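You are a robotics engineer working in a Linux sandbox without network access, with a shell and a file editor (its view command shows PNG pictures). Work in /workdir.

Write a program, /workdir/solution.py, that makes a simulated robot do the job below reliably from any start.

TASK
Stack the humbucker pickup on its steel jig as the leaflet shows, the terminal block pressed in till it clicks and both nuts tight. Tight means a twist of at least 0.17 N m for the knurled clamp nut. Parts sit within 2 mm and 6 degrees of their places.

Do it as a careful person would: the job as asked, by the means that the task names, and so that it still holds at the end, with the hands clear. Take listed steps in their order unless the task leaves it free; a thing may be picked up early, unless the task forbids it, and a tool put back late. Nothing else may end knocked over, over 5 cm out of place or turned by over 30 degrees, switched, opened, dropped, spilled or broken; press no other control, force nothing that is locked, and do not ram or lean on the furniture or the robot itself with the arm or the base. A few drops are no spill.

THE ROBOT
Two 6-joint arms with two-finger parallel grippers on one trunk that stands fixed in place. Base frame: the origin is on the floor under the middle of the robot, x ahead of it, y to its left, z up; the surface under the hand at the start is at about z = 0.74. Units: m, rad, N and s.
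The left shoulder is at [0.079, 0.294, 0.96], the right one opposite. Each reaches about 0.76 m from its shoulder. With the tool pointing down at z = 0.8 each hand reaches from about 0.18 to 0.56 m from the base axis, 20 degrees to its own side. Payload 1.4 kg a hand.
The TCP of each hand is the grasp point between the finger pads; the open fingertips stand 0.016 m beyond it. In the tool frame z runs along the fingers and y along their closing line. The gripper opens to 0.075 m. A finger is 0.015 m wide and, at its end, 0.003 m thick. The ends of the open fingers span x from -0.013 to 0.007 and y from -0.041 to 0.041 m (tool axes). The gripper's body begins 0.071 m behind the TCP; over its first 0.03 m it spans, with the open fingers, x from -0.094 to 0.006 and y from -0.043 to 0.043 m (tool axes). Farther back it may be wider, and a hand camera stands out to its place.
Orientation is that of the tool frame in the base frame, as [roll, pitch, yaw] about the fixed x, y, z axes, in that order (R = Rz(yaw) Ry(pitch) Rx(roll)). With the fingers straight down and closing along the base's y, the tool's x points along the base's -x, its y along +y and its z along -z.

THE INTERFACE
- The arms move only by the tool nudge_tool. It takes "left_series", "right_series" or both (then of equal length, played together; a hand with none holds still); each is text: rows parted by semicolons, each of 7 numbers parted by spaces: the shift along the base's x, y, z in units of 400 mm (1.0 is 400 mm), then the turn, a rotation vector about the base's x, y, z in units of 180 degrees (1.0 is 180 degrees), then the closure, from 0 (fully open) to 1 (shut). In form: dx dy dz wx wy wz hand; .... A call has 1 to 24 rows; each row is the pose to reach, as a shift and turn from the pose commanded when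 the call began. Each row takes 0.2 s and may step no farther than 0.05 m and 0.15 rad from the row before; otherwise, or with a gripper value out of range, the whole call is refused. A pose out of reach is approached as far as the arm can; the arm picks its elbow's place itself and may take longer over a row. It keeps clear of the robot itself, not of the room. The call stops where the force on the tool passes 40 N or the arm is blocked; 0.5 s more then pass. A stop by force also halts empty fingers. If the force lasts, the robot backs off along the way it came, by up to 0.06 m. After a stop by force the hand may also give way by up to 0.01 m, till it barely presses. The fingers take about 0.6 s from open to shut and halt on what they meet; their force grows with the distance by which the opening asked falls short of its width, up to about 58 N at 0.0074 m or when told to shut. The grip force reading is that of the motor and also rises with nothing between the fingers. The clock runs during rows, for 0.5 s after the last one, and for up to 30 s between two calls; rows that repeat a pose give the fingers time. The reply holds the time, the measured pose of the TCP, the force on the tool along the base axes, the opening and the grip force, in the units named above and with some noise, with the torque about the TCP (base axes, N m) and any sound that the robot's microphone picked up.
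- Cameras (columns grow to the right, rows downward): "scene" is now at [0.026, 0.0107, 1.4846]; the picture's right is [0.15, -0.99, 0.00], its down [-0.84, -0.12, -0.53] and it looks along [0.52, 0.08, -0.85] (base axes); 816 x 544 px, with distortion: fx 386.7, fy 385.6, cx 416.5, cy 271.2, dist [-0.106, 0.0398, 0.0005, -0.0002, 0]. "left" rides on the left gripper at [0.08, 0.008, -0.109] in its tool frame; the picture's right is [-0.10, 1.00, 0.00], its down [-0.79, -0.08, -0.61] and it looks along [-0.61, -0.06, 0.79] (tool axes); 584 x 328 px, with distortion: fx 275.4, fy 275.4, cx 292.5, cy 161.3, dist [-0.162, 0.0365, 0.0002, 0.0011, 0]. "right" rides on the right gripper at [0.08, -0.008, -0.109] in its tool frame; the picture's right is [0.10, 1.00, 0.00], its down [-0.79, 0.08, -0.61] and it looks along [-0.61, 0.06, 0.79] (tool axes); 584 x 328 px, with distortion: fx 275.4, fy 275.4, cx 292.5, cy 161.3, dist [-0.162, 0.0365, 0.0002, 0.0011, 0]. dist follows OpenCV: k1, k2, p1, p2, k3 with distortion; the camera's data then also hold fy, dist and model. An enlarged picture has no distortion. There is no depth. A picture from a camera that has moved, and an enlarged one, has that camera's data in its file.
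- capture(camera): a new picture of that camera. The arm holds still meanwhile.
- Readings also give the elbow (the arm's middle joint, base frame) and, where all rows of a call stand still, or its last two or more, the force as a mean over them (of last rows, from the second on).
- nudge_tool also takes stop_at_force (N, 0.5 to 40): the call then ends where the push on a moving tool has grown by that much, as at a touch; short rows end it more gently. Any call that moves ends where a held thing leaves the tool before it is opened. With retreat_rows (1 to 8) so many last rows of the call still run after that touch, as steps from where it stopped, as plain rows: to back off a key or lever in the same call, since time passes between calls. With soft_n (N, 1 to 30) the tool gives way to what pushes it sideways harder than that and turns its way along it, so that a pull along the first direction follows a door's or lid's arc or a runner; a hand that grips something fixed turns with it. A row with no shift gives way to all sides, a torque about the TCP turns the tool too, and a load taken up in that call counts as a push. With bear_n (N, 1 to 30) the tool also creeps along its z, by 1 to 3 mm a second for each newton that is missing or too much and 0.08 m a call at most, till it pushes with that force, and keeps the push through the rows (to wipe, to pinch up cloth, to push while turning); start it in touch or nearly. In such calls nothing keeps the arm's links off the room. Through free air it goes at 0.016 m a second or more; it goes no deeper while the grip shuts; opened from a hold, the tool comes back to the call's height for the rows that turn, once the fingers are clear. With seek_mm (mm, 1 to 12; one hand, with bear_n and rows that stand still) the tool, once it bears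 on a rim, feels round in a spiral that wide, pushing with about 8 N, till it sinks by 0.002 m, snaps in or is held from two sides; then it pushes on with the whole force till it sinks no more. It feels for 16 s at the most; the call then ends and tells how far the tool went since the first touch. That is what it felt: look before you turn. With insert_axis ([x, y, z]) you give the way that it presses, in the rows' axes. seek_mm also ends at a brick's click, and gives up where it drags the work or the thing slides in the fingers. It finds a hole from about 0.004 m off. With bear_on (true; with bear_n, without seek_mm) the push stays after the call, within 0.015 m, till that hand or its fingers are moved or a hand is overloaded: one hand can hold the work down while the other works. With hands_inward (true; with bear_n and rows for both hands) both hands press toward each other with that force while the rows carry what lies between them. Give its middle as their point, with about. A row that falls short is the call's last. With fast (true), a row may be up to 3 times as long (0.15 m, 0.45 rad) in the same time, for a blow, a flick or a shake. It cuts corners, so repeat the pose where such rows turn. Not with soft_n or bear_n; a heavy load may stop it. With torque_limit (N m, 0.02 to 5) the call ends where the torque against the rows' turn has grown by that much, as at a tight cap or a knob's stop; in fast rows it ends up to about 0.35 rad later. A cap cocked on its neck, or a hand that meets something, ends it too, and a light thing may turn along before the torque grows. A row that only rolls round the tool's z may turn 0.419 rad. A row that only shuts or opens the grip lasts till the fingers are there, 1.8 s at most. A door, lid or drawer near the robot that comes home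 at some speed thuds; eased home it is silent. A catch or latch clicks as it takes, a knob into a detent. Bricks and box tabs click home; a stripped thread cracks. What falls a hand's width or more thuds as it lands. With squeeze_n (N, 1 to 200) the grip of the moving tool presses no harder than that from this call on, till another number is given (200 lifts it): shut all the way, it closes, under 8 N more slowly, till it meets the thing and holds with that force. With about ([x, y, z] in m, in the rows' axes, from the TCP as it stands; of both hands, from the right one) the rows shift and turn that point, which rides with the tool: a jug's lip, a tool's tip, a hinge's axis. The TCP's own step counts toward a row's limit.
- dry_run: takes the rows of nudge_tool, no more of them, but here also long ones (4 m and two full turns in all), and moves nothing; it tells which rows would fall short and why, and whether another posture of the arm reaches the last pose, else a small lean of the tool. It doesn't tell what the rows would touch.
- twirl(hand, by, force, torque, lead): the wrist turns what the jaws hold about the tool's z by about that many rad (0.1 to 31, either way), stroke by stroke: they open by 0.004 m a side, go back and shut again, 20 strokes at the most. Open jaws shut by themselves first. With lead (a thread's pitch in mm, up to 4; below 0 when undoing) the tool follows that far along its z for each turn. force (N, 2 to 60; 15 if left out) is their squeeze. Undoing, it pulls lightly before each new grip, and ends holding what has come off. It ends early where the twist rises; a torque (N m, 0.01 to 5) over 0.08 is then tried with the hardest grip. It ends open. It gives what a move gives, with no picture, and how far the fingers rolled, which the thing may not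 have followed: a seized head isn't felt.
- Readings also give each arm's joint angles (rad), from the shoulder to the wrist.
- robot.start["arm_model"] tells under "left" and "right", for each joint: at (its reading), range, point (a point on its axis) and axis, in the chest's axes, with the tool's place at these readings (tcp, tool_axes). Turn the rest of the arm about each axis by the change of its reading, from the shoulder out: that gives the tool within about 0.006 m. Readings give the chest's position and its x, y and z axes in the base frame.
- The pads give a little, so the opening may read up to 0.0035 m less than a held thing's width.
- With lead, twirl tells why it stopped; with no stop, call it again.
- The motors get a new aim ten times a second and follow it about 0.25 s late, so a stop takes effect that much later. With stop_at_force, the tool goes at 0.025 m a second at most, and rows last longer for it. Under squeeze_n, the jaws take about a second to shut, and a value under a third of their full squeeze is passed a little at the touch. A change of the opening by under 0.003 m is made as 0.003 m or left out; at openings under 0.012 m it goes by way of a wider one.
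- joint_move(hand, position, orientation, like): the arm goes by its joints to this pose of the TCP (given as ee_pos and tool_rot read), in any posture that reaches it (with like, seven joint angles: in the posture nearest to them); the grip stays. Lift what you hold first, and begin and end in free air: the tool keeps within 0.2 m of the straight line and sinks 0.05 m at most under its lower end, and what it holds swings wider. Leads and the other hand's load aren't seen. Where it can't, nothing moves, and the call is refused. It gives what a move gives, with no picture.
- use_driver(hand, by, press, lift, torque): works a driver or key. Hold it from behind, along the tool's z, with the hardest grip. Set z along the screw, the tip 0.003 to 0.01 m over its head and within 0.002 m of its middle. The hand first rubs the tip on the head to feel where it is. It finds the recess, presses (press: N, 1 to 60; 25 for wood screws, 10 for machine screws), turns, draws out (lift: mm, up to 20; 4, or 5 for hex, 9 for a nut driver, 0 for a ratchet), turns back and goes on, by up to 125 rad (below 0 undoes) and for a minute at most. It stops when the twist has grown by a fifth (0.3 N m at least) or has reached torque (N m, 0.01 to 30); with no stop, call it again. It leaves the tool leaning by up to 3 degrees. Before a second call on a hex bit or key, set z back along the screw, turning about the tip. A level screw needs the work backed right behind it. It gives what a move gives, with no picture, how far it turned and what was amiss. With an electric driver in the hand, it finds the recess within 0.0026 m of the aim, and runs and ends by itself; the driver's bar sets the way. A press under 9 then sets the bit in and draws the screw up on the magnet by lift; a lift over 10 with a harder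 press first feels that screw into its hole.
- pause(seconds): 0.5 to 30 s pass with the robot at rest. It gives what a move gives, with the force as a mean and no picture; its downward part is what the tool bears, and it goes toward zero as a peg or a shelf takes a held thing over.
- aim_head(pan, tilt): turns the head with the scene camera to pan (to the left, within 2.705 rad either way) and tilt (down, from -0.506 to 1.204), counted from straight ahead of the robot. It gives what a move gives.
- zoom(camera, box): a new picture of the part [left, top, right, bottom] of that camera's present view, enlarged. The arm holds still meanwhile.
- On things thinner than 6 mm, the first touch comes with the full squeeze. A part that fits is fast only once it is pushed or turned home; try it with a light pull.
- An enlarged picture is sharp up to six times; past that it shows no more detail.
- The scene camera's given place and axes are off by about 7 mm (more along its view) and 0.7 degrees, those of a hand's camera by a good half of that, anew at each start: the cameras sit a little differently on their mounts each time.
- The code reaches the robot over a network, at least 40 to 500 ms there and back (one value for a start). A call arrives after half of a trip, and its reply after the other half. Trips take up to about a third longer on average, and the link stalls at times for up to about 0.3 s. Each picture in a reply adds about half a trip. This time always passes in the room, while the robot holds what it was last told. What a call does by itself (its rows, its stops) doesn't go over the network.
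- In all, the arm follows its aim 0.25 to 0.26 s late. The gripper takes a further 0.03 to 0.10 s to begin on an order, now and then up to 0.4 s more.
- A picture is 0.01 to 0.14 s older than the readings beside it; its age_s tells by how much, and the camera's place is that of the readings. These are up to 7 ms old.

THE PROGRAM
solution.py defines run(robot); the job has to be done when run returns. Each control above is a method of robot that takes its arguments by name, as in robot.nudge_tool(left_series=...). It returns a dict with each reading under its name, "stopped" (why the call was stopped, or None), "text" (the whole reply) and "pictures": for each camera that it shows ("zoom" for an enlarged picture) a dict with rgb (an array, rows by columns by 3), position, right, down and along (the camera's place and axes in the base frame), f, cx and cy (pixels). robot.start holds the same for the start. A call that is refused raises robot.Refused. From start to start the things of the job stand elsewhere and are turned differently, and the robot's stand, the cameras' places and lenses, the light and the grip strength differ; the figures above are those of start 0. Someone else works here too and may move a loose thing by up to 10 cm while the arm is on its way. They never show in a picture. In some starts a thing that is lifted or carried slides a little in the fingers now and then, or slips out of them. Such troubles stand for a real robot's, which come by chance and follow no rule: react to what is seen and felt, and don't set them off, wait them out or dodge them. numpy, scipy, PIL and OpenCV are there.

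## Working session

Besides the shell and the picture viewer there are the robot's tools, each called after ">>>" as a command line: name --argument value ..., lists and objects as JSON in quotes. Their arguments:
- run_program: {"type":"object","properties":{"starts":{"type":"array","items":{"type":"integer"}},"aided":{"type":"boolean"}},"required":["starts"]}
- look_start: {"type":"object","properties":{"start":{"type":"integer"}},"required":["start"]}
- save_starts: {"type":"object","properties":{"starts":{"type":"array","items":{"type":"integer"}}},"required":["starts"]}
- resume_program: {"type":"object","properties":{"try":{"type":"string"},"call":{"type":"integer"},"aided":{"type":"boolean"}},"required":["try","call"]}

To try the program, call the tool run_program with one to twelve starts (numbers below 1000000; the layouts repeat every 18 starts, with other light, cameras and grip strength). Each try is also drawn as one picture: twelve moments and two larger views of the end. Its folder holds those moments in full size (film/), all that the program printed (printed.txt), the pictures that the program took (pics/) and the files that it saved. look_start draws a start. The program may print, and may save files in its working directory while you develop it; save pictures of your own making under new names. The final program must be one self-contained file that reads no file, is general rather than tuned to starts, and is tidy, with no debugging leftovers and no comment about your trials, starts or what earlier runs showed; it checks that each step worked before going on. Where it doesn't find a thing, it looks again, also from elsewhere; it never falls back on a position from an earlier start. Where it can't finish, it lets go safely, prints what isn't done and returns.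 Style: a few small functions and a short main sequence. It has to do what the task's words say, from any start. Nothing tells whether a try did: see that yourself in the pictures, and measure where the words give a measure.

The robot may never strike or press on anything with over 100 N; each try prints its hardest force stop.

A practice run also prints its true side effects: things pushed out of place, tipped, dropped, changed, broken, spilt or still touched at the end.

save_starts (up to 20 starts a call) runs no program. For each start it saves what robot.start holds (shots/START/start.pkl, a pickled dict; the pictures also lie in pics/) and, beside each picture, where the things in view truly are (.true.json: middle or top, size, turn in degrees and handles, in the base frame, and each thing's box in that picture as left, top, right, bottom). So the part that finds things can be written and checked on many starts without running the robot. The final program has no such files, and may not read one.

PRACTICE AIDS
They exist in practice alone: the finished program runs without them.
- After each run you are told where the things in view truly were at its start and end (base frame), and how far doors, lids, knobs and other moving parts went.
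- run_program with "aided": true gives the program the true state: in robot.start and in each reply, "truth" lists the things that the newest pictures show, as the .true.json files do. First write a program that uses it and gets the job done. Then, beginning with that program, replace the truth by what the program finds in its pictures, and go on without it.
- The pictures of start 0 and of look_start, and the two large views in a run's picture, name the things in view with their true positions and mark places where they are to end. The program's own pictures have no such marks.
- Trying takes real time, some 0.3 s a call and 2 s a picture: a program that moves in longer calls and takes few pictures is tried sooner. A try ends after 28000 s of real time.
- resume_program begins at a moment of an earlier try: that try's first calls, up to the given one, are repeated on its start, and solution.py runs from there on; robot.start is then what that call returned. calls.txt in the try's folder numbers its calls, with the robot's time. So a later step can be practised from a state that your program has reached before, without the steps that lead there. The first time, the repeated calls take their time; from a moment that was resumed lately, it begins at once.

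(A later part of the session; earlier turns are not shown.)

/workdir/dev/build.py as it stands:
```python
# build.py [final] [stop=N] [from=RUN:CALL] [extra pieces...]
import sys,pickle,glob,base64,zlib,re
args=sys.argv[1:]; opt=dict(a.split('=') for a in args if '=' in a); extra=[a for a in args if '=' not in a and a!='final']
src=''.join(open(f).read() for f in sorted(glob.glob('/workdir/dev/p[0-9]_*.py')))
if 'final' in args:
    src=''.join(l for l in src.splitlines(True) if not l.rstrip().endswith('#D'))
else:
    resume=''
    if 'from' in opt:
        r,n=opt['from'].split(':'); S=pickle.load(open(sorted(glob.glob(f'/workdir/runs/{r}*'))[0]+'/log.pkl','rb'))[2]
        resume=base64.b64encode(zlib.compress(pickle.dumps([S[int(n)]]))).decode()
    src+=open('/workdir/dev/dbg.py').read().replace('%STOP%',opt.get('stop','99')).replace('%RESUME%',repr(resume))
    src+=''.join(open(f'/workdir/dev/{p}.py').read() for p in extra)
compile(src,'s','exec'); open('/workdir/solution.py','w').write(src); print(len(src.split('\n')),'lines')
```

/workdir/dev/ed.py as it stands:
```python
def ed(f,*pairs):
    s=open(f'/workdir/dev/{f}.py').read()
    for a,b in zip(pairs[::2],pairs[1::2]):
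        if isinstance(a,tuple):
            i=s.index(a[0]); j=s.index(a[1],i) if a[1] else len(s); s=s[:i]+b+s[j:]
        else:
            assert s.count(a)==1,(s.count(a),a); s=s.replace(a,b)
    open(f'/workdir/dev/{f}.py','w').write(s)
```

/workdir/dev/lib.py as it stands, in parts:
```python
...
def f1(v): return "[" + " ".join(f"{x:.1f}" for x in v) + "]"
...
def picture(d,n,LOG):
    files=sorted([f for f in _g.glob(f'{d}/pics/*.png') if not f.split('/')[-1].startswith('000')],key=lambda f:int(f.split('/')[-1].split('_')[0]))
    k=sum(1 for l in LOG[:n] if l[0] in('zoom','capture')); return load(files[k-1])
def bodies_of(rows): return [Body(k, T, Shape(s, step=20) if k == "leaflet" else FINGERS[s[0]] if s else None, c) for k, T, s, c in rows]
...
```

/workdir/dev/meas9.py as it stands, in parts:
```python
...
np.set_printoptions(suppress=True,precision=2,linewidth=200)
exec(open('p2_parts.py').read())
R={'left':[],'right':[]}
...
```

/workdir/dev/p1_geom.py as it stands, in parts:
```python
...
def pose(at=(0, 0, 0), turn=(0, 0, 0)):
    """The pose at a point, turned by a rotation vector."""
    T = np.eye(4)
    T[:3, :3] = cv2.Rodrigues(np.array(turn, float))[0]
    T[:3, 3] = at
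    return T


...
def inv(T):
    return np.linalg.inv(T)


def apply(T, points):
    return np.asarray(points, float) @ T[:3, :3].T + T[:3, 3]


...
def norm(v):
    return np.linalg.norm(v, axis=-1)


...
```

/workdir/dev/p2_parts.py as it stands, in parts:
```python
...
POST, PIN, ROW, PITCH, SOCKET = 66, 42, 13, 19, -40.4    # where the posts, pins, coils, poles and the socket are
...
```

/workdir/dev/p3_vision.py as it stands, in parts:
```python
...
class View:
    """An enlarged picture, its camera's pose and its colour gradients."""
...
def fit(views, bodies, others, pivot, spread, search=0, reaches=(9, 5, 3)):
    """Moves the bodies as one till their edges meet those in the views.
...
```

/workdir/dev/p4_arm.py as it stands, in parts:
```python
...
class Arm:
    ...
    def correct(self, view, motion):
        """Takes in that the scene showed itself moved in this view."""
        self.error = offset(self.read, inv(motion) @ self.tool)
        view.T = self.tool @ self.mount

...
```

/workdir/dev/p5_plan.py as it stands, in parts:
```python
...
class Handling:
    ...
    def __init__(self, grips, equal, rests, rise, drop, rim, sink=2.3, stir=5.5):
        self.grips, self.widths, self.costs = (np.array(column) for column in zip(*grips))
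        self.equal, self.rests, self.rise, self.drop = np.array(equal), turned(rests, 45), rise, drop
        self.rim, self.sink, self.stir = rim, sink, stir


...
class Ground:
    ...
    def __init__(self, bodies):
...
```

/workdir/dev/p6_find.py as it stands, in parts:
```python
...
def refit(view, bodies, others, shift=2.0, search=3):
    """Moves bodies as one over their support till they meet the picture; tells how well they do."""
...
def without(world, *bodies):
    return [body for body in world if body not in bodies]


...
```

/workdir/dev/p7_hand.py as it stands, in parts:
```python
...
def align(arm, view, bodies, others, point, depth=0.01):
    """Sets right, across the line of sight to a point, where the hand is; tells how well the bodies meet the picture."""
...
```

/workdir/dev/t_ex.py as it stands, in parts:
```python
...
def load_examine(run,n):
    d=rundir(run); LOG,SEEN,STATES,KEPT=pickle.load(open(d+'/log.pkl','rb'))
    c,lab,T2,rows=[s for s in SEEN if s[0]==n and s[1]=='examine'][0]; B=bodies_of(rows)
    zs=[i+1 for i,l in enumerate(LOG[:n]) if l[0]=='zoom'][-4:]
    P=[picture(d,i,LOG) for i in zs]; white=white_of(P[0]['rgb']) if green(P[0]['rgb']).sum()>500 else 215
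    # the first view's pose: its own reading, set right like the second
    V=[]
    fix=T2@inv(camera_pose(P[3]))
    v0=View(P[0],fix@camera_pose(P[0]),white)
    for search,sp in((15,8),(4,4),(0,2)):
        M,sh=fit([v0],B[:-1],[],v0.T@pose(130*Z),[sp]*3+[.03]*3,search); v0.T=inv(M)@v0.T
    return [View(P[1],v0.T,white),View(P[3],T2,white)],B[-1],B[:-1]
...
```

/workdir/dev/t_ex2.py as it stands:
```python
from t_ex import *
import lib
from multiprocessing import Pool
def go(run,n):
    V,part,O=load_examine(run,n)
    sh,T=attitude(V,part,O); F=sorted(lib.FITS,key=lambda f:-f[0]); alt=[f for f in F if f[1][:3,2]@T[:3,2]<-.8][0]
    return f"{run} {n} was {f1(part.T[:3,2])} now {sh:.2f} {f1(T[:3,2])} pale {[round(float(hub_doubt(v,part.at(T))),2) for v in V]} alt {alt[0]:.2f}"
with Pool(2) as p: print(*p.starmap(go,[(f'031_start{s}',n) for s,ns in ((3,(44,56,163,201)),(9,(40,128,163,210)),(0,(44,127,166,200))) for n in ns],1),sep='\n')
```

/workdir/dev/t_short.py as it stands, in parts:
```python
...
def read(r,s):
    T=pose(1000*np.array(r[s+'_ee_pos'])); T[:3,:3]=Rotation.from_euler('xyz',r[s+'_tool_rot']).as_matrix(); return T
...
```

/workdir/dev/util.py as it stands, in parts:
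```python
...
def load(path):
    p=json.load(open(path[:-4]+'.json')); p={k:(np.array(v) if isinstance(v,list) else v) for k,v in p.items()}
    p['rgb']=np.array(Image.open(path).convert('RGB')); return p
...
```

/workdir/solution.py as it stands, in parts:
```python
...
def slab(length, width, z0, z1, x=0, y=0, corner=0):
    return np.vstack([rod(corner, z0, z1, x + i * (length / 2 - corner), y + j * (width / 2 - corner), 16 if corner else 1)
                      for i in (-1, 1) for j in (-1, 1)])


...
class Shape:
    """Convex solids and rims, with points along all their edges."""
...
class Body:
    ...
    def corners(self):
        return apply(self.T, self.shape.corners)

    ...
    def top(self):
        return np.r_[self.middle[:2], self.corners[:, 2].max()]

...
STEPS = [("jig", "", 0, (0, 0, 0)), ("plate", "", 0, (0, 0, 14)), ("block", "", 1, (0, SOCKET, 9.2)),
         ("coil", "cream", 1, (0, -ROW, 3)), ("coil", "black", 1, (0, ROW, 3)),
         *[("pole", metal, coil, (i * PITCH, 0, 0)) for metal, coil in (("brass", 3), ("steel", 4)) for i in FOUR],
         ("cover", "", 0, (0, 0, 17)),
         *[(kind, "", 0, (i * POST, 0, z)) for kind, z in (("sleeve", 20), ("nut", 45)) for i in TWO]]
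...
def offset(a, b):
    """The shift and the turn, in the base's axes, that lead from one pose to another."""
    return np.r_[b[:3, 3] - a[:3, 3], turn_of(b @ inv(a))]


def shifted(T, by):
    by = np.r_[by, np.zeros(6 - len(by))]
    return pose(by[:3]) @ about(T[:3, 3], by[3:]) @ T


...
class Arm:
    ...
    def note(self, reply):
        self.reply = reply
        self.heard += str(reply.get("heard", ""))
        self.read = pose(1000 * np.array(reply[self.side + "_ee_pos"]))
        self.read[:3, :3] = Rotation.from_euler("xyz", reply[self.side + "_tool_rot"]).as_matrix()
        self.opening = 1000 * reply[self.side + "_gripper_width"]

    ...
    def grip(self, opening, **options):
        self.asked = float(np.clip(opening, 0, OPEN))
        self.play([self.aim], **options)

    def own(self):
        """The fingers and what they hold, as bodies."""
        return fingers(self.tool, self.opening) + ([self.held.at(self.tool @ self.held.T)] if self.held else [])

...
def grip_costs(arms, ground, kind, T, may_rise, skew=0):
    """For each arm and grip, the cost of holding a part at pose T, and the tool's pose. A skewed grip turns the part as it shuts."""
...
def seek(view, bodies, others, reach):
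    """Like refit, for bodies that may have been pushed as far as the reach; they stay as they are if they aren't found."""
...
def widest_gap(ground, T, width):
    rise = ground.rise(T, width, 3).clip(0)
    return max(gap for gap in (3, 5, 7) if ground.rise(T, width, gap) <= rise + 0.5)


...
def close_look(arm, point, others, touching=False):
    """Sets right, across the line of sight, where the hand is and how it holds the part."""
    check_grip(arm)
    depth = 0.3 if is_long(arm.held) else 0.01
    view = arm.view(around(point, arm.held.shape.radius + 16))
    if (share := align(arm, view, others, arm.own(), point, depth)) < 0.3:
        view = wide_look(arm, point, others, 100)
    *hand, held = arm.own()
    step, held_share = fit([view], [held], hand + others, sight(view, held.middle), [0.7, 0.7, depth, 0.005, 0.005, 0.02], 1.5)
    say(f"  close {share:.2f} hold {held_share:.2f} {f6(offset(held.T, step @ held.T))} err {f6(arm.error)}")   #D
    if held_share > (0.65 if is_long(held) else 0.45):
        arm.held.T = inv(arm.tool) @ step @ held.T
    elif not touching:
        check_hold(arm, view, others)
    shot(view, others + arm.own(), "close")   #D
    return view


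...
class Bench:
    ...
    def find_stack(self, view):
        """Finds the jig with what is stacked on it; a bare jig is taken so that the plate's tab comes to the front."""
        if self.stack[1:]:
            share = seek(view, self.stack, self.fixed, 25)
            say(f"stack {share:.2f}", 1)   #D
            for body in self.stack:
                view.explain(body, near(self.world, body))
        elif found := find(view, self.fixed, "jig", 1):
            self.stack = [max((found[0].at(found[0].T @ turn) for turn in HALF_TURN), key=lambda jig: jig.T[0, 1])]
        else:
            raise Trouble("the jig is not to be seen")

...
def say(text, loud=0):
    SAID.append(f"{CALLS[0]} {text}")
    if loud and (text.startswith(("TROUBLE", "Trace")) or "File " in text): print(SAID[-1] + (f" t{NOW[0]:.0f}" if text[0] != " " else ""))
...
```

View /tmp/a.png

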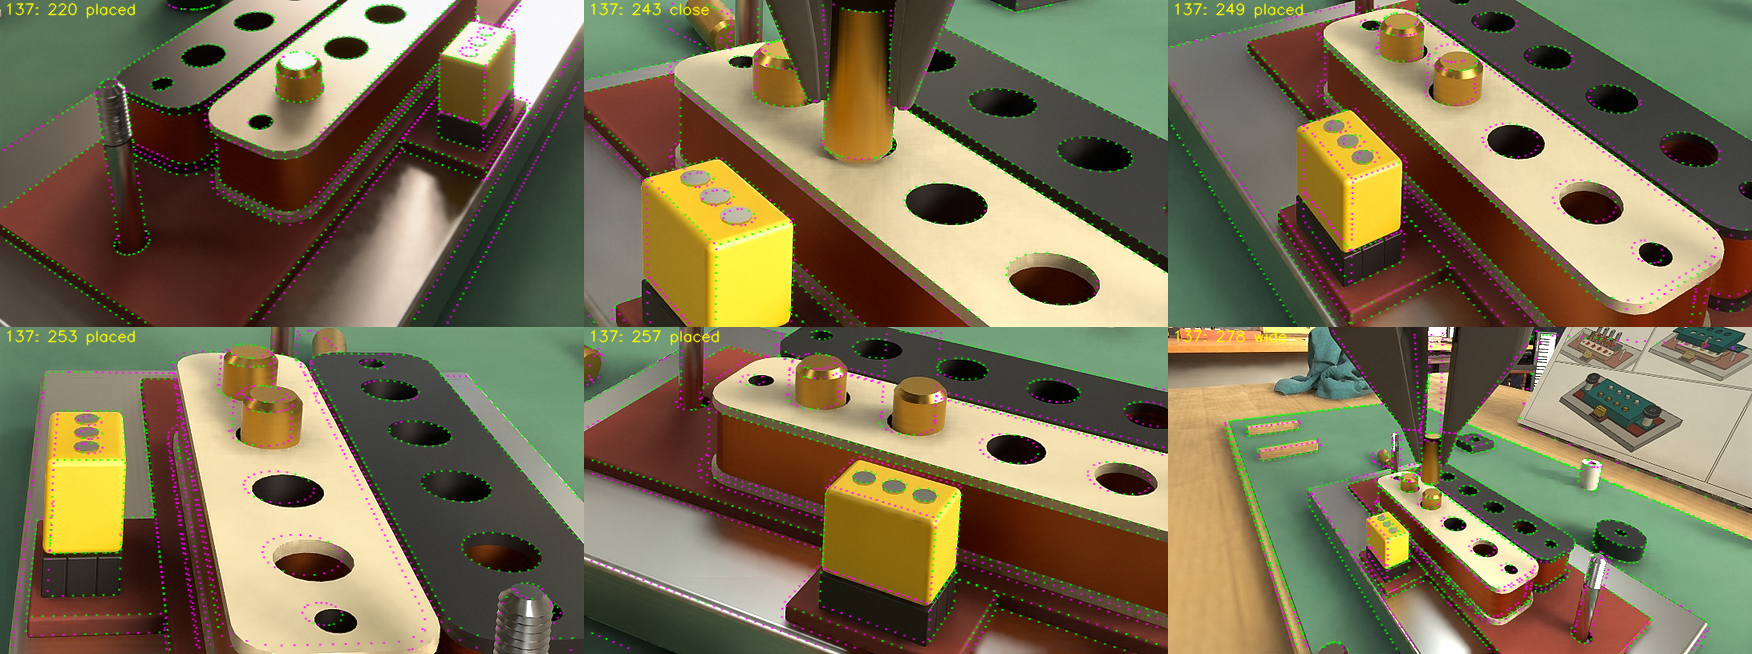

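```bash
cd /workdir/dev; export OMP_NUM_THREADS=1 OPENBLAS_NUM_THREADS=1; cat > t_sag.py <<'E'
from lib import *
import glob
for d in sorted(glob.glob('/workdir/runs/032*')):
    LOG=pickle.load(open(d+'/log.pkl','rb'))[0]; aim={}; S=[]
    for n,(name,k,r) in enumerate(LOG,1):
        for a in('left','right'):
            if a+'_ee_pos' in r and a not in aim: aim[a]=1000*np.array(r[a+'_ee_pos'])
            if a+'_series' in k:
                aim[a]=aim[a]+400*np.array(k[a+'_series'].split(';')[-1].split()[:3],float); p=1000*np.array(r[a+'_ee_pos'])
                if r['stopped'] or 'out of reach' in r['text']: aim[a]=p
                if p[2]>815 and norm(r[a+'_contact_force'])<2: S.append(p-aim[a])
                if d.endswith('137') and n in(546,547,548,549,552,555): print(n,f1(p-aim[a]))
    S=np.array(S); print(d[-3:],np.percentile(S,[1,50,99],axis=0).round(1).tolist())
E
python t_sag.py
cat > t_placed.py <<'E'
from lib import *
import glob,sys
from multiprocessing import Pool
def shares(view,part,others):
    fits=[]
    for z in np.arange(0,18,2.0):
        raised=part.at(part.T@pose(z*Z)); M,sh=fit([view],[raised],others,pose(part.middle),[.1,.1,1.5,.01,.01,.005],0); fits.append((sh-.004*z,sh,(M@raised.T-part.T)[2,3]))
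    return max(fits)[1:]
def go(d):
    LOG,SEEN,_,_=pickle.load(open(d+'/log.pkl','rb')); out=[]
    for n,lab,T,rows in SEEN:
        if lab!='placed': continue
        B=bodies_of(rows)
        if B[-3].kind!='pole': continue
        view=View(picture(d,n,LOG),T); j=[b.kind for b in B].index('jig'); rest=B[:-3]+B[-2:]
        coils=[b for b in B if b.kind=='coil']; coil=min(coils,key=lambda c:abs(apply(inv(c.T),B[-3].middle)[1]))
        i=int(round(apply(inv(coil.T),B[-3].middle)[0]/PITCH-.5))+.5
        poles=[b for b in B[:-3] if b.kind=='pole' and norm(apply(inv(coil.T),b.middle)[:2]/[50,8])<1]
        at=lambda i:B[-3].at(coil.T@pose(i*PITCH*X))
        old=shares(view,at(i),rest); T0=coil.T
        refit(view,[coil]+poles,without(rest,coil,*poles)+[at(i)],0.7,1.5)
        new=shares(view,at(i),rest); neg=shares(view,at(i+1),rest+[at(i)]) if i<1 else (0,0)
        out.append((d[-3:],n,*old,*new,*neg,norm((coil.T-T0)[:3,3])))
    return out
with Pool(2) as p: R=sum(p.map(go,sorted(glob.glob('/workdir/runs/03[02]*'))),[])
A=np.array([r[2:] for r in R]); print(len(A)); np.set_printoptions(precision=2)
print('old share, old h, new share, new h, neg share, neg h, coil shift'); print(np.percentile(A,[0,2,10,50,90,100],axis=0))
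for r in R:
    if min(r[2],r[4])<.6 or r[6]>.42: print(r[:2],np.array(r[2:]))
E
time python t_placed.py
```

```text
127 [[-2.4, -2.0, -6.7], [-0.0, 0.1, -0.7], [4.3, 2.5, 7.8]]
128 [[-2.1, -2.0, -5.9], [-0.2, 0.2, -0.6], [1.9, 2.2, 4.0]]
134 [[-2.2, -4.6, -5.5], [-0.4, -0.2, -0.3], [5.8, 2.0, 6.7]]
135 [[-2.5, -2.3, -5.9], [-0.2, 0.1, -0.3], [2.4, 2.5, 4.9]]
136 [[-2.3, -2.4, -6.4], [-0.4, 0.1, -0.7], [2.5, 2.8, 3.7]]
546 [9.8 -1.0 7.1]
547 [9.7 -2.2 18.7]
548 [8.9 -0.8 34.1]
549 [6.6 1.7 38.1]
552 [3.2 -3.2 4.7]
555 [3.1 -4.2 4.1]
137 [[-1.7, -3.4, -3.7], [1.6, -0.2, 2.3], [10.9, 6.0, 12.3]]
138 [[-2.7, -2.4, -4.2], [-0.5, 0.1, -0.7], [2.3, 3.0, 3.1]]
142 [[-3.4, -2.1, -5.3], [-0.9, 0.1, -0.1], [2.1, 2.1, 3.9]]
143 [[-3.5, -6.5, -6.0], [-0.3, 0.0, -0.2], [8.5, 2.9, 7.4]]
156 [[-2.6, -2.4, -4.6], [-0.5, -0.0, -0.6], [2.2, 2.1, 2.0]]
161
old share, old h, new share, new h, neg share, neg h, coil shift
[[ 0.26 -1.41  0.65 -0.91  0.   -5.36  0.01]
 [ 0.38 -1.03  0.7  -0.56  0.   -5.23  0.07]
 [ 0.73 -0.48  0.8  -0.24  0.   -4.89  0.14]
 [ 0.86  0.28  0.88  0.24  0.34  0.    0.4 ]
 [ 0.93  1.33  0.93  1.02  0.68 14.62  1.09]
 [ 0.97 12.73  0.97  2.06  1.   15.93  1.8 ]]
('108', 193) [ 0.84  0.64  0.79 -0.18  0.56 -4.38  0.31]
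('108', 215) [ 0.85 -1.24  0.91 -0.57  0.75 -5.24  0.59]
('108', 287) [ 0.82 -0.17  0.85  0.14  0.46 -3.77  0.28]
('112', 268) [ 0.36 -0.57  0.87 -0.12  0.32 14.75  1.05]
('113', 206) [ 0.84  0.23  0.83  0.09  0.74 -5.08  0.62]
('113', 227) [ 0.81 -0.49  0.8  -0.    0.64 -4.99  0.64]
('113', 249) [ 0.68 -0.56  0.7  -0.24  0.63 14.71  0.57]
('113', 315) [ 0.93  0.35  0.93  0.28  0.58 14.69  0.06]
('113', 363) [ 0.85  0.88  0.87  0.72  0.67 -4.73  0.08]
('114', 229) [ 0.59  1.    0.74  0.2   0.61 -5.36  0.36]
('114', 251) [ 0.76 -0.13  0.76  0.45  0.68 -4.79  0.56]
('114', 358) [ 0.85  0.63  0.88 -0.07  0.46 -3.83  0.38]
('114', 394) [ 0.93 -0.96  0.92  0.11  0.51 15.08  1.28]
('114', 419) [0.47 0.64 0.93 0.39 0.24 1.29 1.07]
('115', 424) [ 0.84  0.15  0.82  0.7   0.52 -4.98  0.47]
('117', 249) [ 0.88  0.42  0.9   0.6   0.68 -5.19  0.21]
('117', 320) [ 0.86  0.38  0.87  0.68  0.72 -5.17  0.3 ]
('117', 389) [ 0.9   0.78  0.92  0.26  0.44 -3.18  0.35]
('117', 409) [ 0.83 -0.23  0.86  0.02  0.46 14.69  0.35]
('120', 226) [ 0.83  0.64  0.88  0.85  0.5  -4.21  1.11]
('120', 248) [ 0.79 -0.41  0.79  0.22  0.48 -3.61  0.38]
('120', 294) [ 0.93  0.67  0.93  0.48  0.43 14.2   0.65]
('121', 208) [ 0.81 -0.17  0.83  0.28  0.65 -4.94  0.49]
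('121', 229) [ 0.84  0.42  0.87  0.57  0.68 -4.96  0.12]
('121', 251) [ 0.86  0.78  0.88  0.95  0.71 -5.3   0.21]
('121', 301) [ 0.95  1.49  0.95  1.3   0.43 -3.35  0.08]
('121', 323) [ 0.87  1.34  0.86  1.02  0.65 -4.55  0.18]
('121', 373) [ 0.87  1.3   0.85  0.96  0.61 -4.54  0.21]
('122', 262) [ 0.81  0.49  0.8   0.47  1.   15.93  0.28]
('122', 321) [0.48 0.43 0.65 0.76 0.   0.   0.44]
('122', 326) [0.46 2.29 0.86 1.35 0.   0.   0.57]
('123', 246) [ 0.84  0.01  0.81 -0.58  0.74 -4.76  0.23]
('123', 352) [ 0.83 -0.31  0.88  0.24  0.42 14.64  0.8 ]
('127', 212) [ 0.81  1.56  0.82  0.94  0.47 -4.07  0.57]
('127', 344) [ 0.97 -0.1   0.97  0.24  0.49 14.63  0.5 ]
('128', 183) [ 0.84  0.35  0.82  0.19  0.71 -5.09  0.67]
('128', 226) [ 0.91 -0.63  0.95 -0.33  0.43  6.49  1.24]
('128', 270) [ 0.91  0.07  0.83 -0.43  0.49  1.79  1.68]
('134', 196) [ 0.83 -0.9   0.89 -0.91  0.54 -4.55  0.37]
('134', 221) [ 0.88  0.16  0.92 -0.02  0.5  14.86  1.18]
('134', 269) [ 0.79 -1.41  0.8  -0.43  0.58 -5.21  0.49]
('134', 324) [ 0.89  2.52  0.89  1.21  0.45 -2.03  1.16]
('134', 369) [0.89 0.4  0.87 0.11 0.45 2.09 0.72]
('135', 198) [ 0.93  1.15  0.97  0.7   0.73 -4.87  0.27]
('135', 267) [ 0.82  1.99  0.91  1.15  0.78 14.85  0.78]
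('135', 336) [ 0.92  1.07  0.96  0.76  0.49 -2.78  0.13]
('135', 356) [ 0.9   0.02  0.86  0.45  0.48 14.57  0.56]
('136', 195) [ 0.86  0.52  0.9   0.26  0.7  -5.33  0.54]
('136', 219) [ 0.93  0.6   0.93  0.09  0.47 14.72  0.36]
('137', 220) [ 0.91 -0.5   0.91 -0.38  0.58 14.62  0.15]
('137', 249) [0.33 1.32 0.83 0.06 0.2  0.84 1.14]
('137', 253) [ 0.28 -0.43  0.95  0.08  0.28 13.8   1.8 ]
('137', 257) [ 0.26 12.73  0.91  0.08  0.21  1.47  1.34]
('138', 223) [ 0.81  0.65  0.82  0.47  0.52 14.53  0.64]
('138', 274) [ 0.74 -0.48  0.76 -0.33  0.62 -4.18  1.25]
('142', 178) [ 0.86  0.52  0.86  0.11  0.71 -4.97  0.26]
('142', 205) [ 0.85  1.57  0.81  1.44  0.82 -4.97  0.5 ]
('142', 228) [ 0.49  0.83  0.82  1.37  0.68 -4.47  0.34]
('142', 233) [ 0.55  1.64  0.93  0.77  0.49 -4.58  0.43]
('142', 279) [ 0.86  0.92  0.85  0.58  0.47 13.47  0.19]
('143', 200) [ 0.82  1.94  0.8   1.05  0.57 -4.3   0.18]
('143', 219) [ 0.97 -0.39  0.96 -0.07  0.53 14.63  0.38]
('143', 242) [ 0.84  1.67  0.81  1.36  0.72 -4.89  0.01]
('156', 271) [ 0.84 -0.29  0.89  0.34  0.54 -4.35  0.81]
('156', 293) [ 0.83  0.95  0.87  2.06  0.74 -4.93  0.54]
('156', 363) [ 0.92  0.43  0.93  0.48  0.54 -4.52  0.28]
real	0m26.429s
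user	0m46.071s
sys	0m0.453s
```

```bash
cd /workdir/dev; export OMP_NUM_THREADS=1 OPENBLAS_NUM_THREADS=1; python - <<'E'
s=open('t_placed.py').read()
s=s.replace("refit(view,[coil]+poles,without(rest,coil,*poles)+[at(i)],0.7,1.5)","align(FA(view),view,[coil],without(rest,coil)+[at(i)],at(i).middle)")
s=s.replace("def go(d):","class FA:\n    def __init__(s,v): pass\n    def correct(s,view,M): view.T=inv(M)@view.T\ndef go(d):")
s=s.replace("fits.append((sh-.004*z,sh,(M@raised.T-part.T)[2,3]))","h=(M@raised.T-part.T)[2,3]; sh*=h>-2; fits.append((sh-.004*z,sh,h))")
s=s.replace("if min(r[2],r[4])<.6 or r[6]>.42","if min(r[2],r[4])<.6 or r[5]>2 or (r[6]>.47 and r[7]<4)")
open('t_placed2.py','w').write(s)
E
python t_placed2.py
```

```text
161
old share, old h, new share, new h, neg share, neg h, coil shift
[[ 0.26 -1.41  0.58 -1.1   0.   -1.93  0.  ]
 [ 0.38 -1.03  0.71 -0.51  0.   -0.43  0.  ]
 [ 0.73 -0.48  0.79 -0.25  0.    0.    0.  ]
 [ 0.86  0.28  0.87  0.27  0.28  2.71  0.  ]
 [ 0.93  1.33  0.93  0.89  0.48 14.69  0.  ]
 [ 0.97 12.73  0.97  1.7   1.   15.48  0.  ]]
('112', 268) [ 0.36 -0.57  0.87 -0.06  0.35 14.82  0.  ]
('114', 229) [ 0.59  1.    0.71  0.12  0.27 13.82  0.  ]
('114', 419) [0.47 0.64 0.93 0.41 0.25 1.28 0.  ]
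('122', 262) [0.81 0.49 0.8  0.52 1.   2.17 0.  ]
('122', 321) [0.48 0.43 0.58 0.05 0.   0.   0.  ]
('122', 326) [0.46 2.29 0.84 1.55 0.   0.   0.  ]
('134', 369) [0.89 0.4  0.9  0.19 0.51 2.1  0.  ]
('137', 249) [0.33 1.32 0.83 0.12 0.18 0.91 0.  ]
('137', 253) [ 0.28 -0.43  0.95  0.18  0.28  0.54  0.  ]
('137', 257) [ 0.26 12.73  0.89  0.12  0.21  1.46  0.  ]
('142', 228) [ 0.49  0.83  0.85  1.03  0.5  15.01  0.  ]
('142', 233) [0.55 1.64 0.93 0.64 0.33 9.64 0.  ]
```

```bash
cd /workdir/dev; export OMP_NUM_THREADS=1 OPENBLAS_NUM_THREADS=1
python - <<'E'
from ed import ed
ed('p7_hand', '''    loose, fits = part.kind in ("sleeve", "nut"), []
''', '''    if part.kind == "pole":     # its coil has some play on the pins
        coil = stack[STEPS[len(stack)][2]]
        align(arm, view, [coil], without(others, coil) + arm.own() + [part], part.middle)
    loose, fits = part.kind in ("sleeve", "nut"), []
''', '''        seen = part.at(motion @ raised.T)
''', '''        seen = part.at(motion @ raised.T)
        if part.kind == "pole" and (seen.T - part.T)[2, 3] < -2:    # that is the rim of an empty hole
            share = 0
''', '''    width = max(arm.width, arm.opening)
    arm.grip(width + 2 * widest_gap(ground, arm.tool, width))
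    arm.held = None
''', '''    width, arm.held = max(arm.width, arm.opening), None
    arm.grip(width + 2 * widest_gap(ground, arm.tool, width))
''')
ed('p4_arm', '''        self.sag += 0.5 * short / max(1, norm(short[:3]) / 8)
''', '''        self.sag = (self.sag + 0.5 * short / max(1, norm(short[:3]) / 8)).clip(-MOST_SAG, MOST_SAG)
''', '''OPEN, SAFE = 75.0, 820.0
''', '''MOST_SAG = np.repeat([8, 0.05], 3)   # how far the soft joints leave a free hand off its aim
OPEN, SAFE = 75.0, 820.0
''')
E
cat > t_sag2.py <<'E'
from lib import *
import glob
for d in sorted(glob.glob('/workdir/runs/03[02]*'))[::3]:
    LOG=pickle.load(open(d+'/log.pkl','rb'))[0]; aim={}; S=[]
    for n,(name,k,r) in enumerate(LOG,1):
        for a in('left','right'):
            if a+'_ee_pos' in r:
                T=pose(1000*np.array(r[a+'_ee_pos'])); T[:3,:3]=Rotation.from_euler('xyz',r[a+'_tool_rot']).as_matrix(); aim.setdefault(a,T)
            if a+'_series' in k:
                aim[a]=shifted(aim[a],np.array(k[a+'_series'].split(';')[-1].split()[:6],float)*np.repeat([400,np.pi],3))
                if r['stopped'] or 'out of reach' in r['text']: aim[a]=T
                if T[2,3]>815 and norm(r[a+'_contact_force'])<2: S.append(abs(offset(aim[a],T))*[1,1,1,100,100,100])
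    print(d[-3:],np.percentile(S,[90,99],axis=0).round(1).tolist())
E
python t_sag2.py; python build.py final; python -m pyflakes ../solution.py 2>&1 | head; grep -nE "say\(|shot\(|keep\(|#D|f1\(|f6\(|FITS|COUNT|open\(|pickle|print\(" ../solution.py; sed -n 1,155p ../solution.py; awk 'length>140' ../solution.py | wc -l
```

```text
108 [[2.4, 1.8, 4.9, 0.9, 1.2, 0.7], [6.8, 4.1, 7.2, 2.5, 2.7, 2.7]]
114 [[1.8, 2.0, 4.2, 0.8, 1.1, 0.7], [8.4, 5.0, 8.5, 2.3, 3.5, 1.1]]
120 [[1.6, 1.3, 2.8, 0.6, 1.1, 0.6], [2.4, 2.2, 5.1, 0.8, 1.5, 1.0]]
123 [[2.0, 1.5, 3.8, 0.8, 0.8, 0.8], [2.8, 2.6, 7.1, 1.3, 1.5, 1.1]]
134 [[1.8, 2.1, 4.3, 1.0, 1.0, 1.3], [5.8, 4.7, 6.7, 2.0, 2.4, 2.3]]
137 [[9.6, 2.9, 9.7, 3.1, 2.6, 1.2], [10.9, 6.0, 12.3, 3.8, 3.7, 1.8]]
143 [[2.0, 2.0, 4.5, 0.9, 1.0, 0.9], [8.5, 6.5, 7.7, 3.0, 4.1, 1.2]]
1823 lines
python3.13: No module named pyflakes
1817:            print(f"Not done, as {trouble}: {left}.")
1820:        print("Done: the pickup is stacked, the terminal block has clicked and both nuts are tight.")
1822:        print(f"The hands are not clear, as {trouble}.")
"""Stacks the humbucker pickup on its jig. Lengths are in mm, angles in rad, poses are 4 x 4 matrices."""
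import re
from collections import Counter

import cv2
import numpy as np
from scipy.spatial import ConvexHull
from scipy.spatial.transform import Rotation

DEG = np.pi / 180
X, Y, Z = np.eye(3)


class Trouble(Exception):
    """A step went wrong."""


# ---------------------------------------------------------------- geometry

def pose(at=(0, 0, 0), turn=(0, 0, 0)):
    """The pose at a point, turned by a rotation vector."""
    T = np.eye(4)
    T[:3, :3] = cv2.Rodrigues(np.array(turn, float))[0]
    T[:3, 3] = at
    return T


def frame(at, x, y, z):
    T = np.eye(4)
    T[:3] = np.column_stack([x, y, z, at])
    return T


def inv(T):
    return np.linalg.inv(T)


def apply(T, points):
    return np.asarray(points, float) @ T[:3, :3].T + T[:3, 3]


def turn_of(T):
    return Rotation.from_matrix(T[:3, :3]).as_rotvec()


def about(point, turn):
    return pose(point, turn) @ pose(-np.asarray(point, float))


def norm(v):
    return np.linalg.norm(v, axis=-1)


def unit(v):
    return v / np.maximum(norm(v), 1e-9)[..., None]


def ring(r, z, x=0, y=0, n=32):
    a = np.arange(n) * 2 * np.pi / n
    return np.column_stack([x + r * np.cos(a), y + r * np.sin(a), np.full(n, z)])


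def around(point, reach):
    return point + reach * np.array([[i, j, 0] for i in (-1, 1) for j in (-1, 1)])


def rod(r, z0, z1, x=0, y=0, n=32):
    return np.vstack([ring(r, z0, x, y, n), ring(r, z1, x, y, n)])


def slab(length, width, z0, z1, x=0, y=0, corner=0):
    return np.vstack([rod(corner, z0, z1, x + i * (length / 2 - corner), y + j * (width / 2 - corner), 16 if corner else 1)
                      for i in (-1, 1) for j in (-1, 1)])


def hole(r, z, x=0, y=0, facing=1):
    """A rim on a face that looks up (or down), as its corners and the face's normal."""
    return ring(r, z, x, y, 24), facing * Z


class Shape:
    """Convex solids and rims, with points along all their edges."""

    def __init__(self, solids, rims=(), step=1.5):
        self.solids, self.rims, self.planes, edges = solids, rims, [], []
        for corners in solids:
            hull = ConvexHull(corners)
            self.planes.append(np.unique(hull.equations.round(5), axis=0))
            normals = hull.equations[:, :3]
            for i, others in enumerate(hull.neighbors):
                for k, j in enumerate(others):
                    if i < j and normals[i] @ normals[j] < 0.9999:
                        edges.append((*corners[np.delete(hull.simplices[i], k)], normals[i], normals[j]))
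        for corners, normal in rims:
            edges += [(a, b, normal, normal) for a, b in zip(corners, np.roll(corners, 1, 0))]
        rows = []
        for a, b, n1, n2 in edges:
            n = max(1, round(norm(b - a) / step))
            rows += [(a + (b - a) * (i + 0.5) / n, unit(b - a), n1, n2, [norm(b - a) / n] * 3) for i in range(n)]
        self.points, self.tangents, self.n1, self.n2, lengths = np.array(rows).transpose(1, 0, 2)
        self.lengths = lengths[:, 0]
        bend = (self.n1 * self.n2).sum(1)
        self.smooth = (bend > 0.85) & (bend < 0.9999)
        self.corners = np.vstack(solids)
        self.middle = (self.corners.min(0) + self.corners.max(0)) / 2
        self.radius = norm(self.corners - self.middle).max()

    def facing(self, eye):
        """Which edge points face an eye: creases, rims and the outline of round sides."""
        a, b = (((eye - self.points) * n).sum(1) > 0 for n in (self.n1, self.n2))
        return (a | b) & ~(self.smooth & a & b)

    def hides(self, points, eye, margin=-0.2):
        """Which points lie behind the solids, these being grown by the margin."""
        rays = eye - points
        t = np.clip(((self.middle - points) * rays).sum(1) / (rays * rays).sum(1), 0, 1)
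        near = np.flatnonzero(norm(points + t[:, None] * rays - self.middle) < self.radius + 3)
        hidden = np.zeros(len(points), bool)
        for planes in self.planes if len(near) else ():
            height = points[near] @ planes[:, :3].T + planes[:, 3] - margin
            rate = rays[near] @ planes[:, :3].T + 1e-9
            enter = np.where(rate < 0, -height / rate, 0).max(1).clip(0)
            leave = np.where(rate > 0, -height / rate, 1).min(1)
            hidden[near] |= leave > enter
        return hidden

    def distance(self, points):
        """How far points lie outside the solids, at least."""
        return np.min([(points @ p[:, :3].T + p[:, 3]).max(-1) for p in self.planes], axis=0)


class Body:
    def __init__(self, kind, T, shape=None, colour=""):
        self.kind, self.T, self.shape, self.colour, self.score = kind, T, shape or SHAPES[kind], colour, 1

    @property
    def corners(self):
        return apply(self.T, self.shape.corners)

    @property
    def middle(self):
        return apply(self.T, self.shape.middle)

    @property
    def top(self):
        return np.r_[self.middle[:2], self.corners[:, 2].max()]

    def at(self, T):
        return Body(self.kind, T, self.shape, self.colour)


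# ---------------------------------------------------------------- the things of the job

TWO, FOUR = (-1, 1), (-1.5, -0.5, 0.5, 1.5)
FLAT, TIPPED, SIDE, OVER, END = (0, 0, 0), (42, 0, 0), (90, 0, 0), (180, 0, 0), (0, 90, 0)      # how a thing may lie, in degrees
4
```

```bash
cd /workdir/dev; export OMP_NUM_THREADS=1 OPENBLAS_NUM_THREADS=1
python - <<'E'
from ed import ed
ed('p4_arm','np.repeat([8, 0.05], 3)   #','np.repeat([10, 0.05], 3)  #')
ed('p7_hand','''    """What speaks against a nut lying this way round: on its rim, a hub that doesn't show dark; hub up, its faint edges are made up for."""
    if abs(nut.T[2, 2]) > 0.5:
        return -0.08 * (nut.T[2, 2] < 0)
''','''    """What speaks against a nut lying this way round: on its rim, that its hub doesn't show dark."""
    if abs(nut.T[2, 2]) > 0.5:
        return -0.08 * (nut.T[2, 2] < 0)    # a hub on top shows only faint edges, which is made up for
''')
E
python build.py final; cat > lint.py <<'E'
import ast,builtins,symtable,re
src=open('/workdir/solution.py').read(); top=symtable.symtable(src,'s','exec')
G={s.get_name() for s in top.get_symbols() if s.is_assigned() or s.is_imported() or s.is_namespace()}
def walk(t):
    for s in t.get_symbols():
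        n=s.get_name()
        if s.is_global() and s.is_referenced() and n not in G and not hasattr(builtins,n): print('undefined',n,t.get_name())
        if t.get_type()=='function' and s.is_local() and not s.is_referenced() and n[0] not in '_.' and not any(n in [x.get_name() for x in c.get_symbols()] for c in t.get_children()): print('unused local',n,t.get_name())
    for c in t.get_children(): walk(c)
walk(top)
for n in G|set(re.findall(r'def (\w+)',src))|set(re.findall(r'self\.(\w+)',src)):
    if len(re.findall(r'\b'+n+r'\b',src))<2: print('unused',n)
for i,l in enumerate(src.split('\n'),1):
    if len(l)>140: print(i,len(l),l)
E
python lint.py; (timeout 500 python smoke.py 11 2>&1 | tail -3 & timeout 500 python smoke.py 12 2 0.03 2>&1 | tail -3; wait); grep -n "#" ../solution.py | grep -v -- "-----" | cut -d'#' -f2- | cut -c1-130
```

```text
1823 lines
unused local length slab
unused local width slab
unused local z0 slab
unused local z1 slab
unused local x slab
unused local y slab
unused local corner slab
unused local normal __init__
unused local n1 __init__
unused local n2 __init__
unused local points distance
undefined self top
unused local side finger
unused local z finger
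unused local thick finger
unused local T fingers
unused local opening fingers
unused local self sample
unused local moved fit
unused local base rates
unused local q rates
unused local back shaken
unused local a way_over
unused local b way_over
unused local height both_ways_up
unused local width grips
unused local step grips
unused local across grips
unused local step turned
unused local far hand_points
unused local across hand_points
unused local ground grip_costs
unused local may_rise grip_costs
unused local ground rests
unused local points rests
unused local columns tint
unused local masks tint
unused local gx __init__
unused local gy __init__
unused local across __init__
unused local at genexpr
unused local reach seek
unused local turn seek
unused local kind askew
unused local reach near
unused local bodies without
unused local share find_board
unused local empty find
unused local ground find
unused local distance outlook
unused local yaw outlook
unused local fitted attitude
unused local ground attitude
unused local swings check_hold
unused local share close_look
unused local middle stirred
unused local twist stirred
unused local late stirred
unused local force press_home
unused local T press_home
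unused local arm sweep
unused local ground sweep
unused local T sweep
unused local nut sweep
unused local sense sweep
unused local share find_stack
unused local step wanted
unused run
180 141     "jig": Shape([slab(179.2, 99.6, 0, 13.6)] + [np.vstack([rod(2.5, 13, 48, i * POST, n=16), ring(1.4, 50, i * POST, n=16)]) for i in TWO]),
797 156         holds = np.array([grip_costs(arms, ground, part.kind, T, 1 if T[2, 2] > 0.9 else handling.rise)[0] for T in poses]).reshape(len(poses), *give.shape)
1065 145     holes = [apply(tray.T, corners.mean(0) - 2 * Z) for tray in world if (kind, tray.kind) == ("pole", "tray") for corners, _ in tray.shape.rims]
1443 144             step, share = fit([view], [body.at(motion @ body.T) for body in stack], arm.own(), goal, [3] * 3 + [lean] * 3, search, (9, 6, 4, 3))
Not done, as the nut is not to be seen between the fingers: nut, nut.
Not done, as the nut doesn't get tight: nut, nut.
 how a thing may lie, in degrees
 where the posts, pins, coils, poles and the socket are
 The leaflet's steps: kind, colour, the step whose part guides this one (0: the jig), and the place in that part's axes.
 swung farther inward, the elbow meets the trunk
 of the joints, in N m for each rad
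 how far the soft joints leave a free hand off its aim
 from the reading to the truth, from the aim to the reading
 too little is in sight to go by
 the point between the pads that goes to a part's grip point
 by how much the height maps are widened
 the cost of putting a part by and taking it anew
 a grip costs more the more of the part reaches out of the camera's view
 on the board, in its axes
 mm a pixel of the view from above, and how many directions of edges are told apart
 For each kind: its colours, and how it may lie, each way with the range of turns that look different.
 its sides mirror what it stands on
 a part that is seen higher over its place than this is stuck
 a hub on top shows only faint edges, which is made up for
 it sinks so little that this is counted from where it has rested
 its pins are not in the socket
 this keeps the aim clear of the trunk
 its coil has some play on the pins
 that is the rim of an empty hole
 how far a nut has to be screwed down from where it drops to on its post
 the twist to be read, in N m: the 0.17 that are asked for, with room for the joints' friction
 the last overview, and the spots at which it only seems to show a part
 it takes a close look to tell which way up a nut has fallen
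 else it may have slipped into its place
```

```bash
cd /workdir/dev; export OMP_NUM_THREADS=1 OPENBLAS_NUM_THREADS=1
python - <<'E'
from ed import ed
ed('p9_job','''            share = seek(view, self.stack, self.fixed, 25)
            say(f"stack {share:.2f}", 1)   #D
''','''            seek(view, self.stack, self.fixed, 25)
''')
ed('p7_hand','if (share := align(arm, view, others, arm.own(), point, depth)) < 0.3:','if align(arm, view, others, arm.own(), point, depth) < 0.3:','close {share:.2f} hold','close hold',
'''            step, share = fit([view], [body.at(motion @ body.T) for body in stack], arm.own(), goal, [3] * 3 + [lean] * 3, search, (9, 6, 4, 3))
''','''            moved = [body.at(motion @ body.T) for body in stack]
            step, share = fit([view], moved, arm.own(), goal, [3] * 3 + [lean] * 3, search, (9, 6, 4, 3))
''')
ed('p2_parts','''"jig": Shape([slab(179.2, 99.6, 0, 13.6)] + [np.vstack''','''"jig": Shape([slab(179.2, 99.6, 0, 13.6)]
                 + [np.vstack''')
ed('p5_plan','''        holds = np.array([grip_costs(arms, ground, part.kind, T, 1 if T[2, 2] > 0.9 else handling.rise)[0] for T in poses]).reshape(len(poses), *give.shape)
''','''        holds = [grip_costs(arms, ground, part.kind, T, 1 if T[2, 2] > 0.9 else handling.rise)[0] for T in poses]
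        holds = np.reshape(holds, (len(poses), *give.shape))
''')
ed('p6_find','''    holes = [apply(tray.T, corners.mean(0) - 2 * Z) for tray in world if (kind, tray.kind) == ("pole", "tray") for corners, _ in tray.shape.rims]
''','''    trays = [body for body in world if (kind, body.kind) == ("pole", "tray")]
    holes = [apply(tray.T, corners.mean(0) - 2 * Z) for tray in trays for corners, _ in tray.shape.rims]
''')
E
python build.py final; python lint.py | grep -v "unused local"; (timeout 500 python smoke.py 7 2>&1 | tail -3 & timeout 500 python smoke.py 3 5 0.02 2>&1 | tail -3; wait); python t_ex2.py | cut -c1-80 | head -4; grep -c "#D" ../solution.py; cp ../solution.py old11/solution_033.py
```

```text
1827 lines
undefined self top
unused run
Not done, as the nut doesn't get tight: nut, nut.
Not done, as the nut doesn't get tight: nut, nut.
031_start3 44 was [0.0 -0.0 1.0] now 0.80 [0.0 0.0 1.0] pale [-0.0, -0.0] alt 0.
031_start3 56 was [0.0 -0.0 1.0] now 0.94 [0.0 -0.0 1.0] pale [-0.0, -0.0] alt 0
031_start3 163 was [-0.0 -0.0 -1.0] now 0.95 [-0.0 -0.0 -1.0] pale [-0.08, -0.08
031_start3 201 was [0.0 1.0 -0.0] now 0.73 [-0.0 -1.0 0.0] pale [0.0, 0.0] alt 0
0
```

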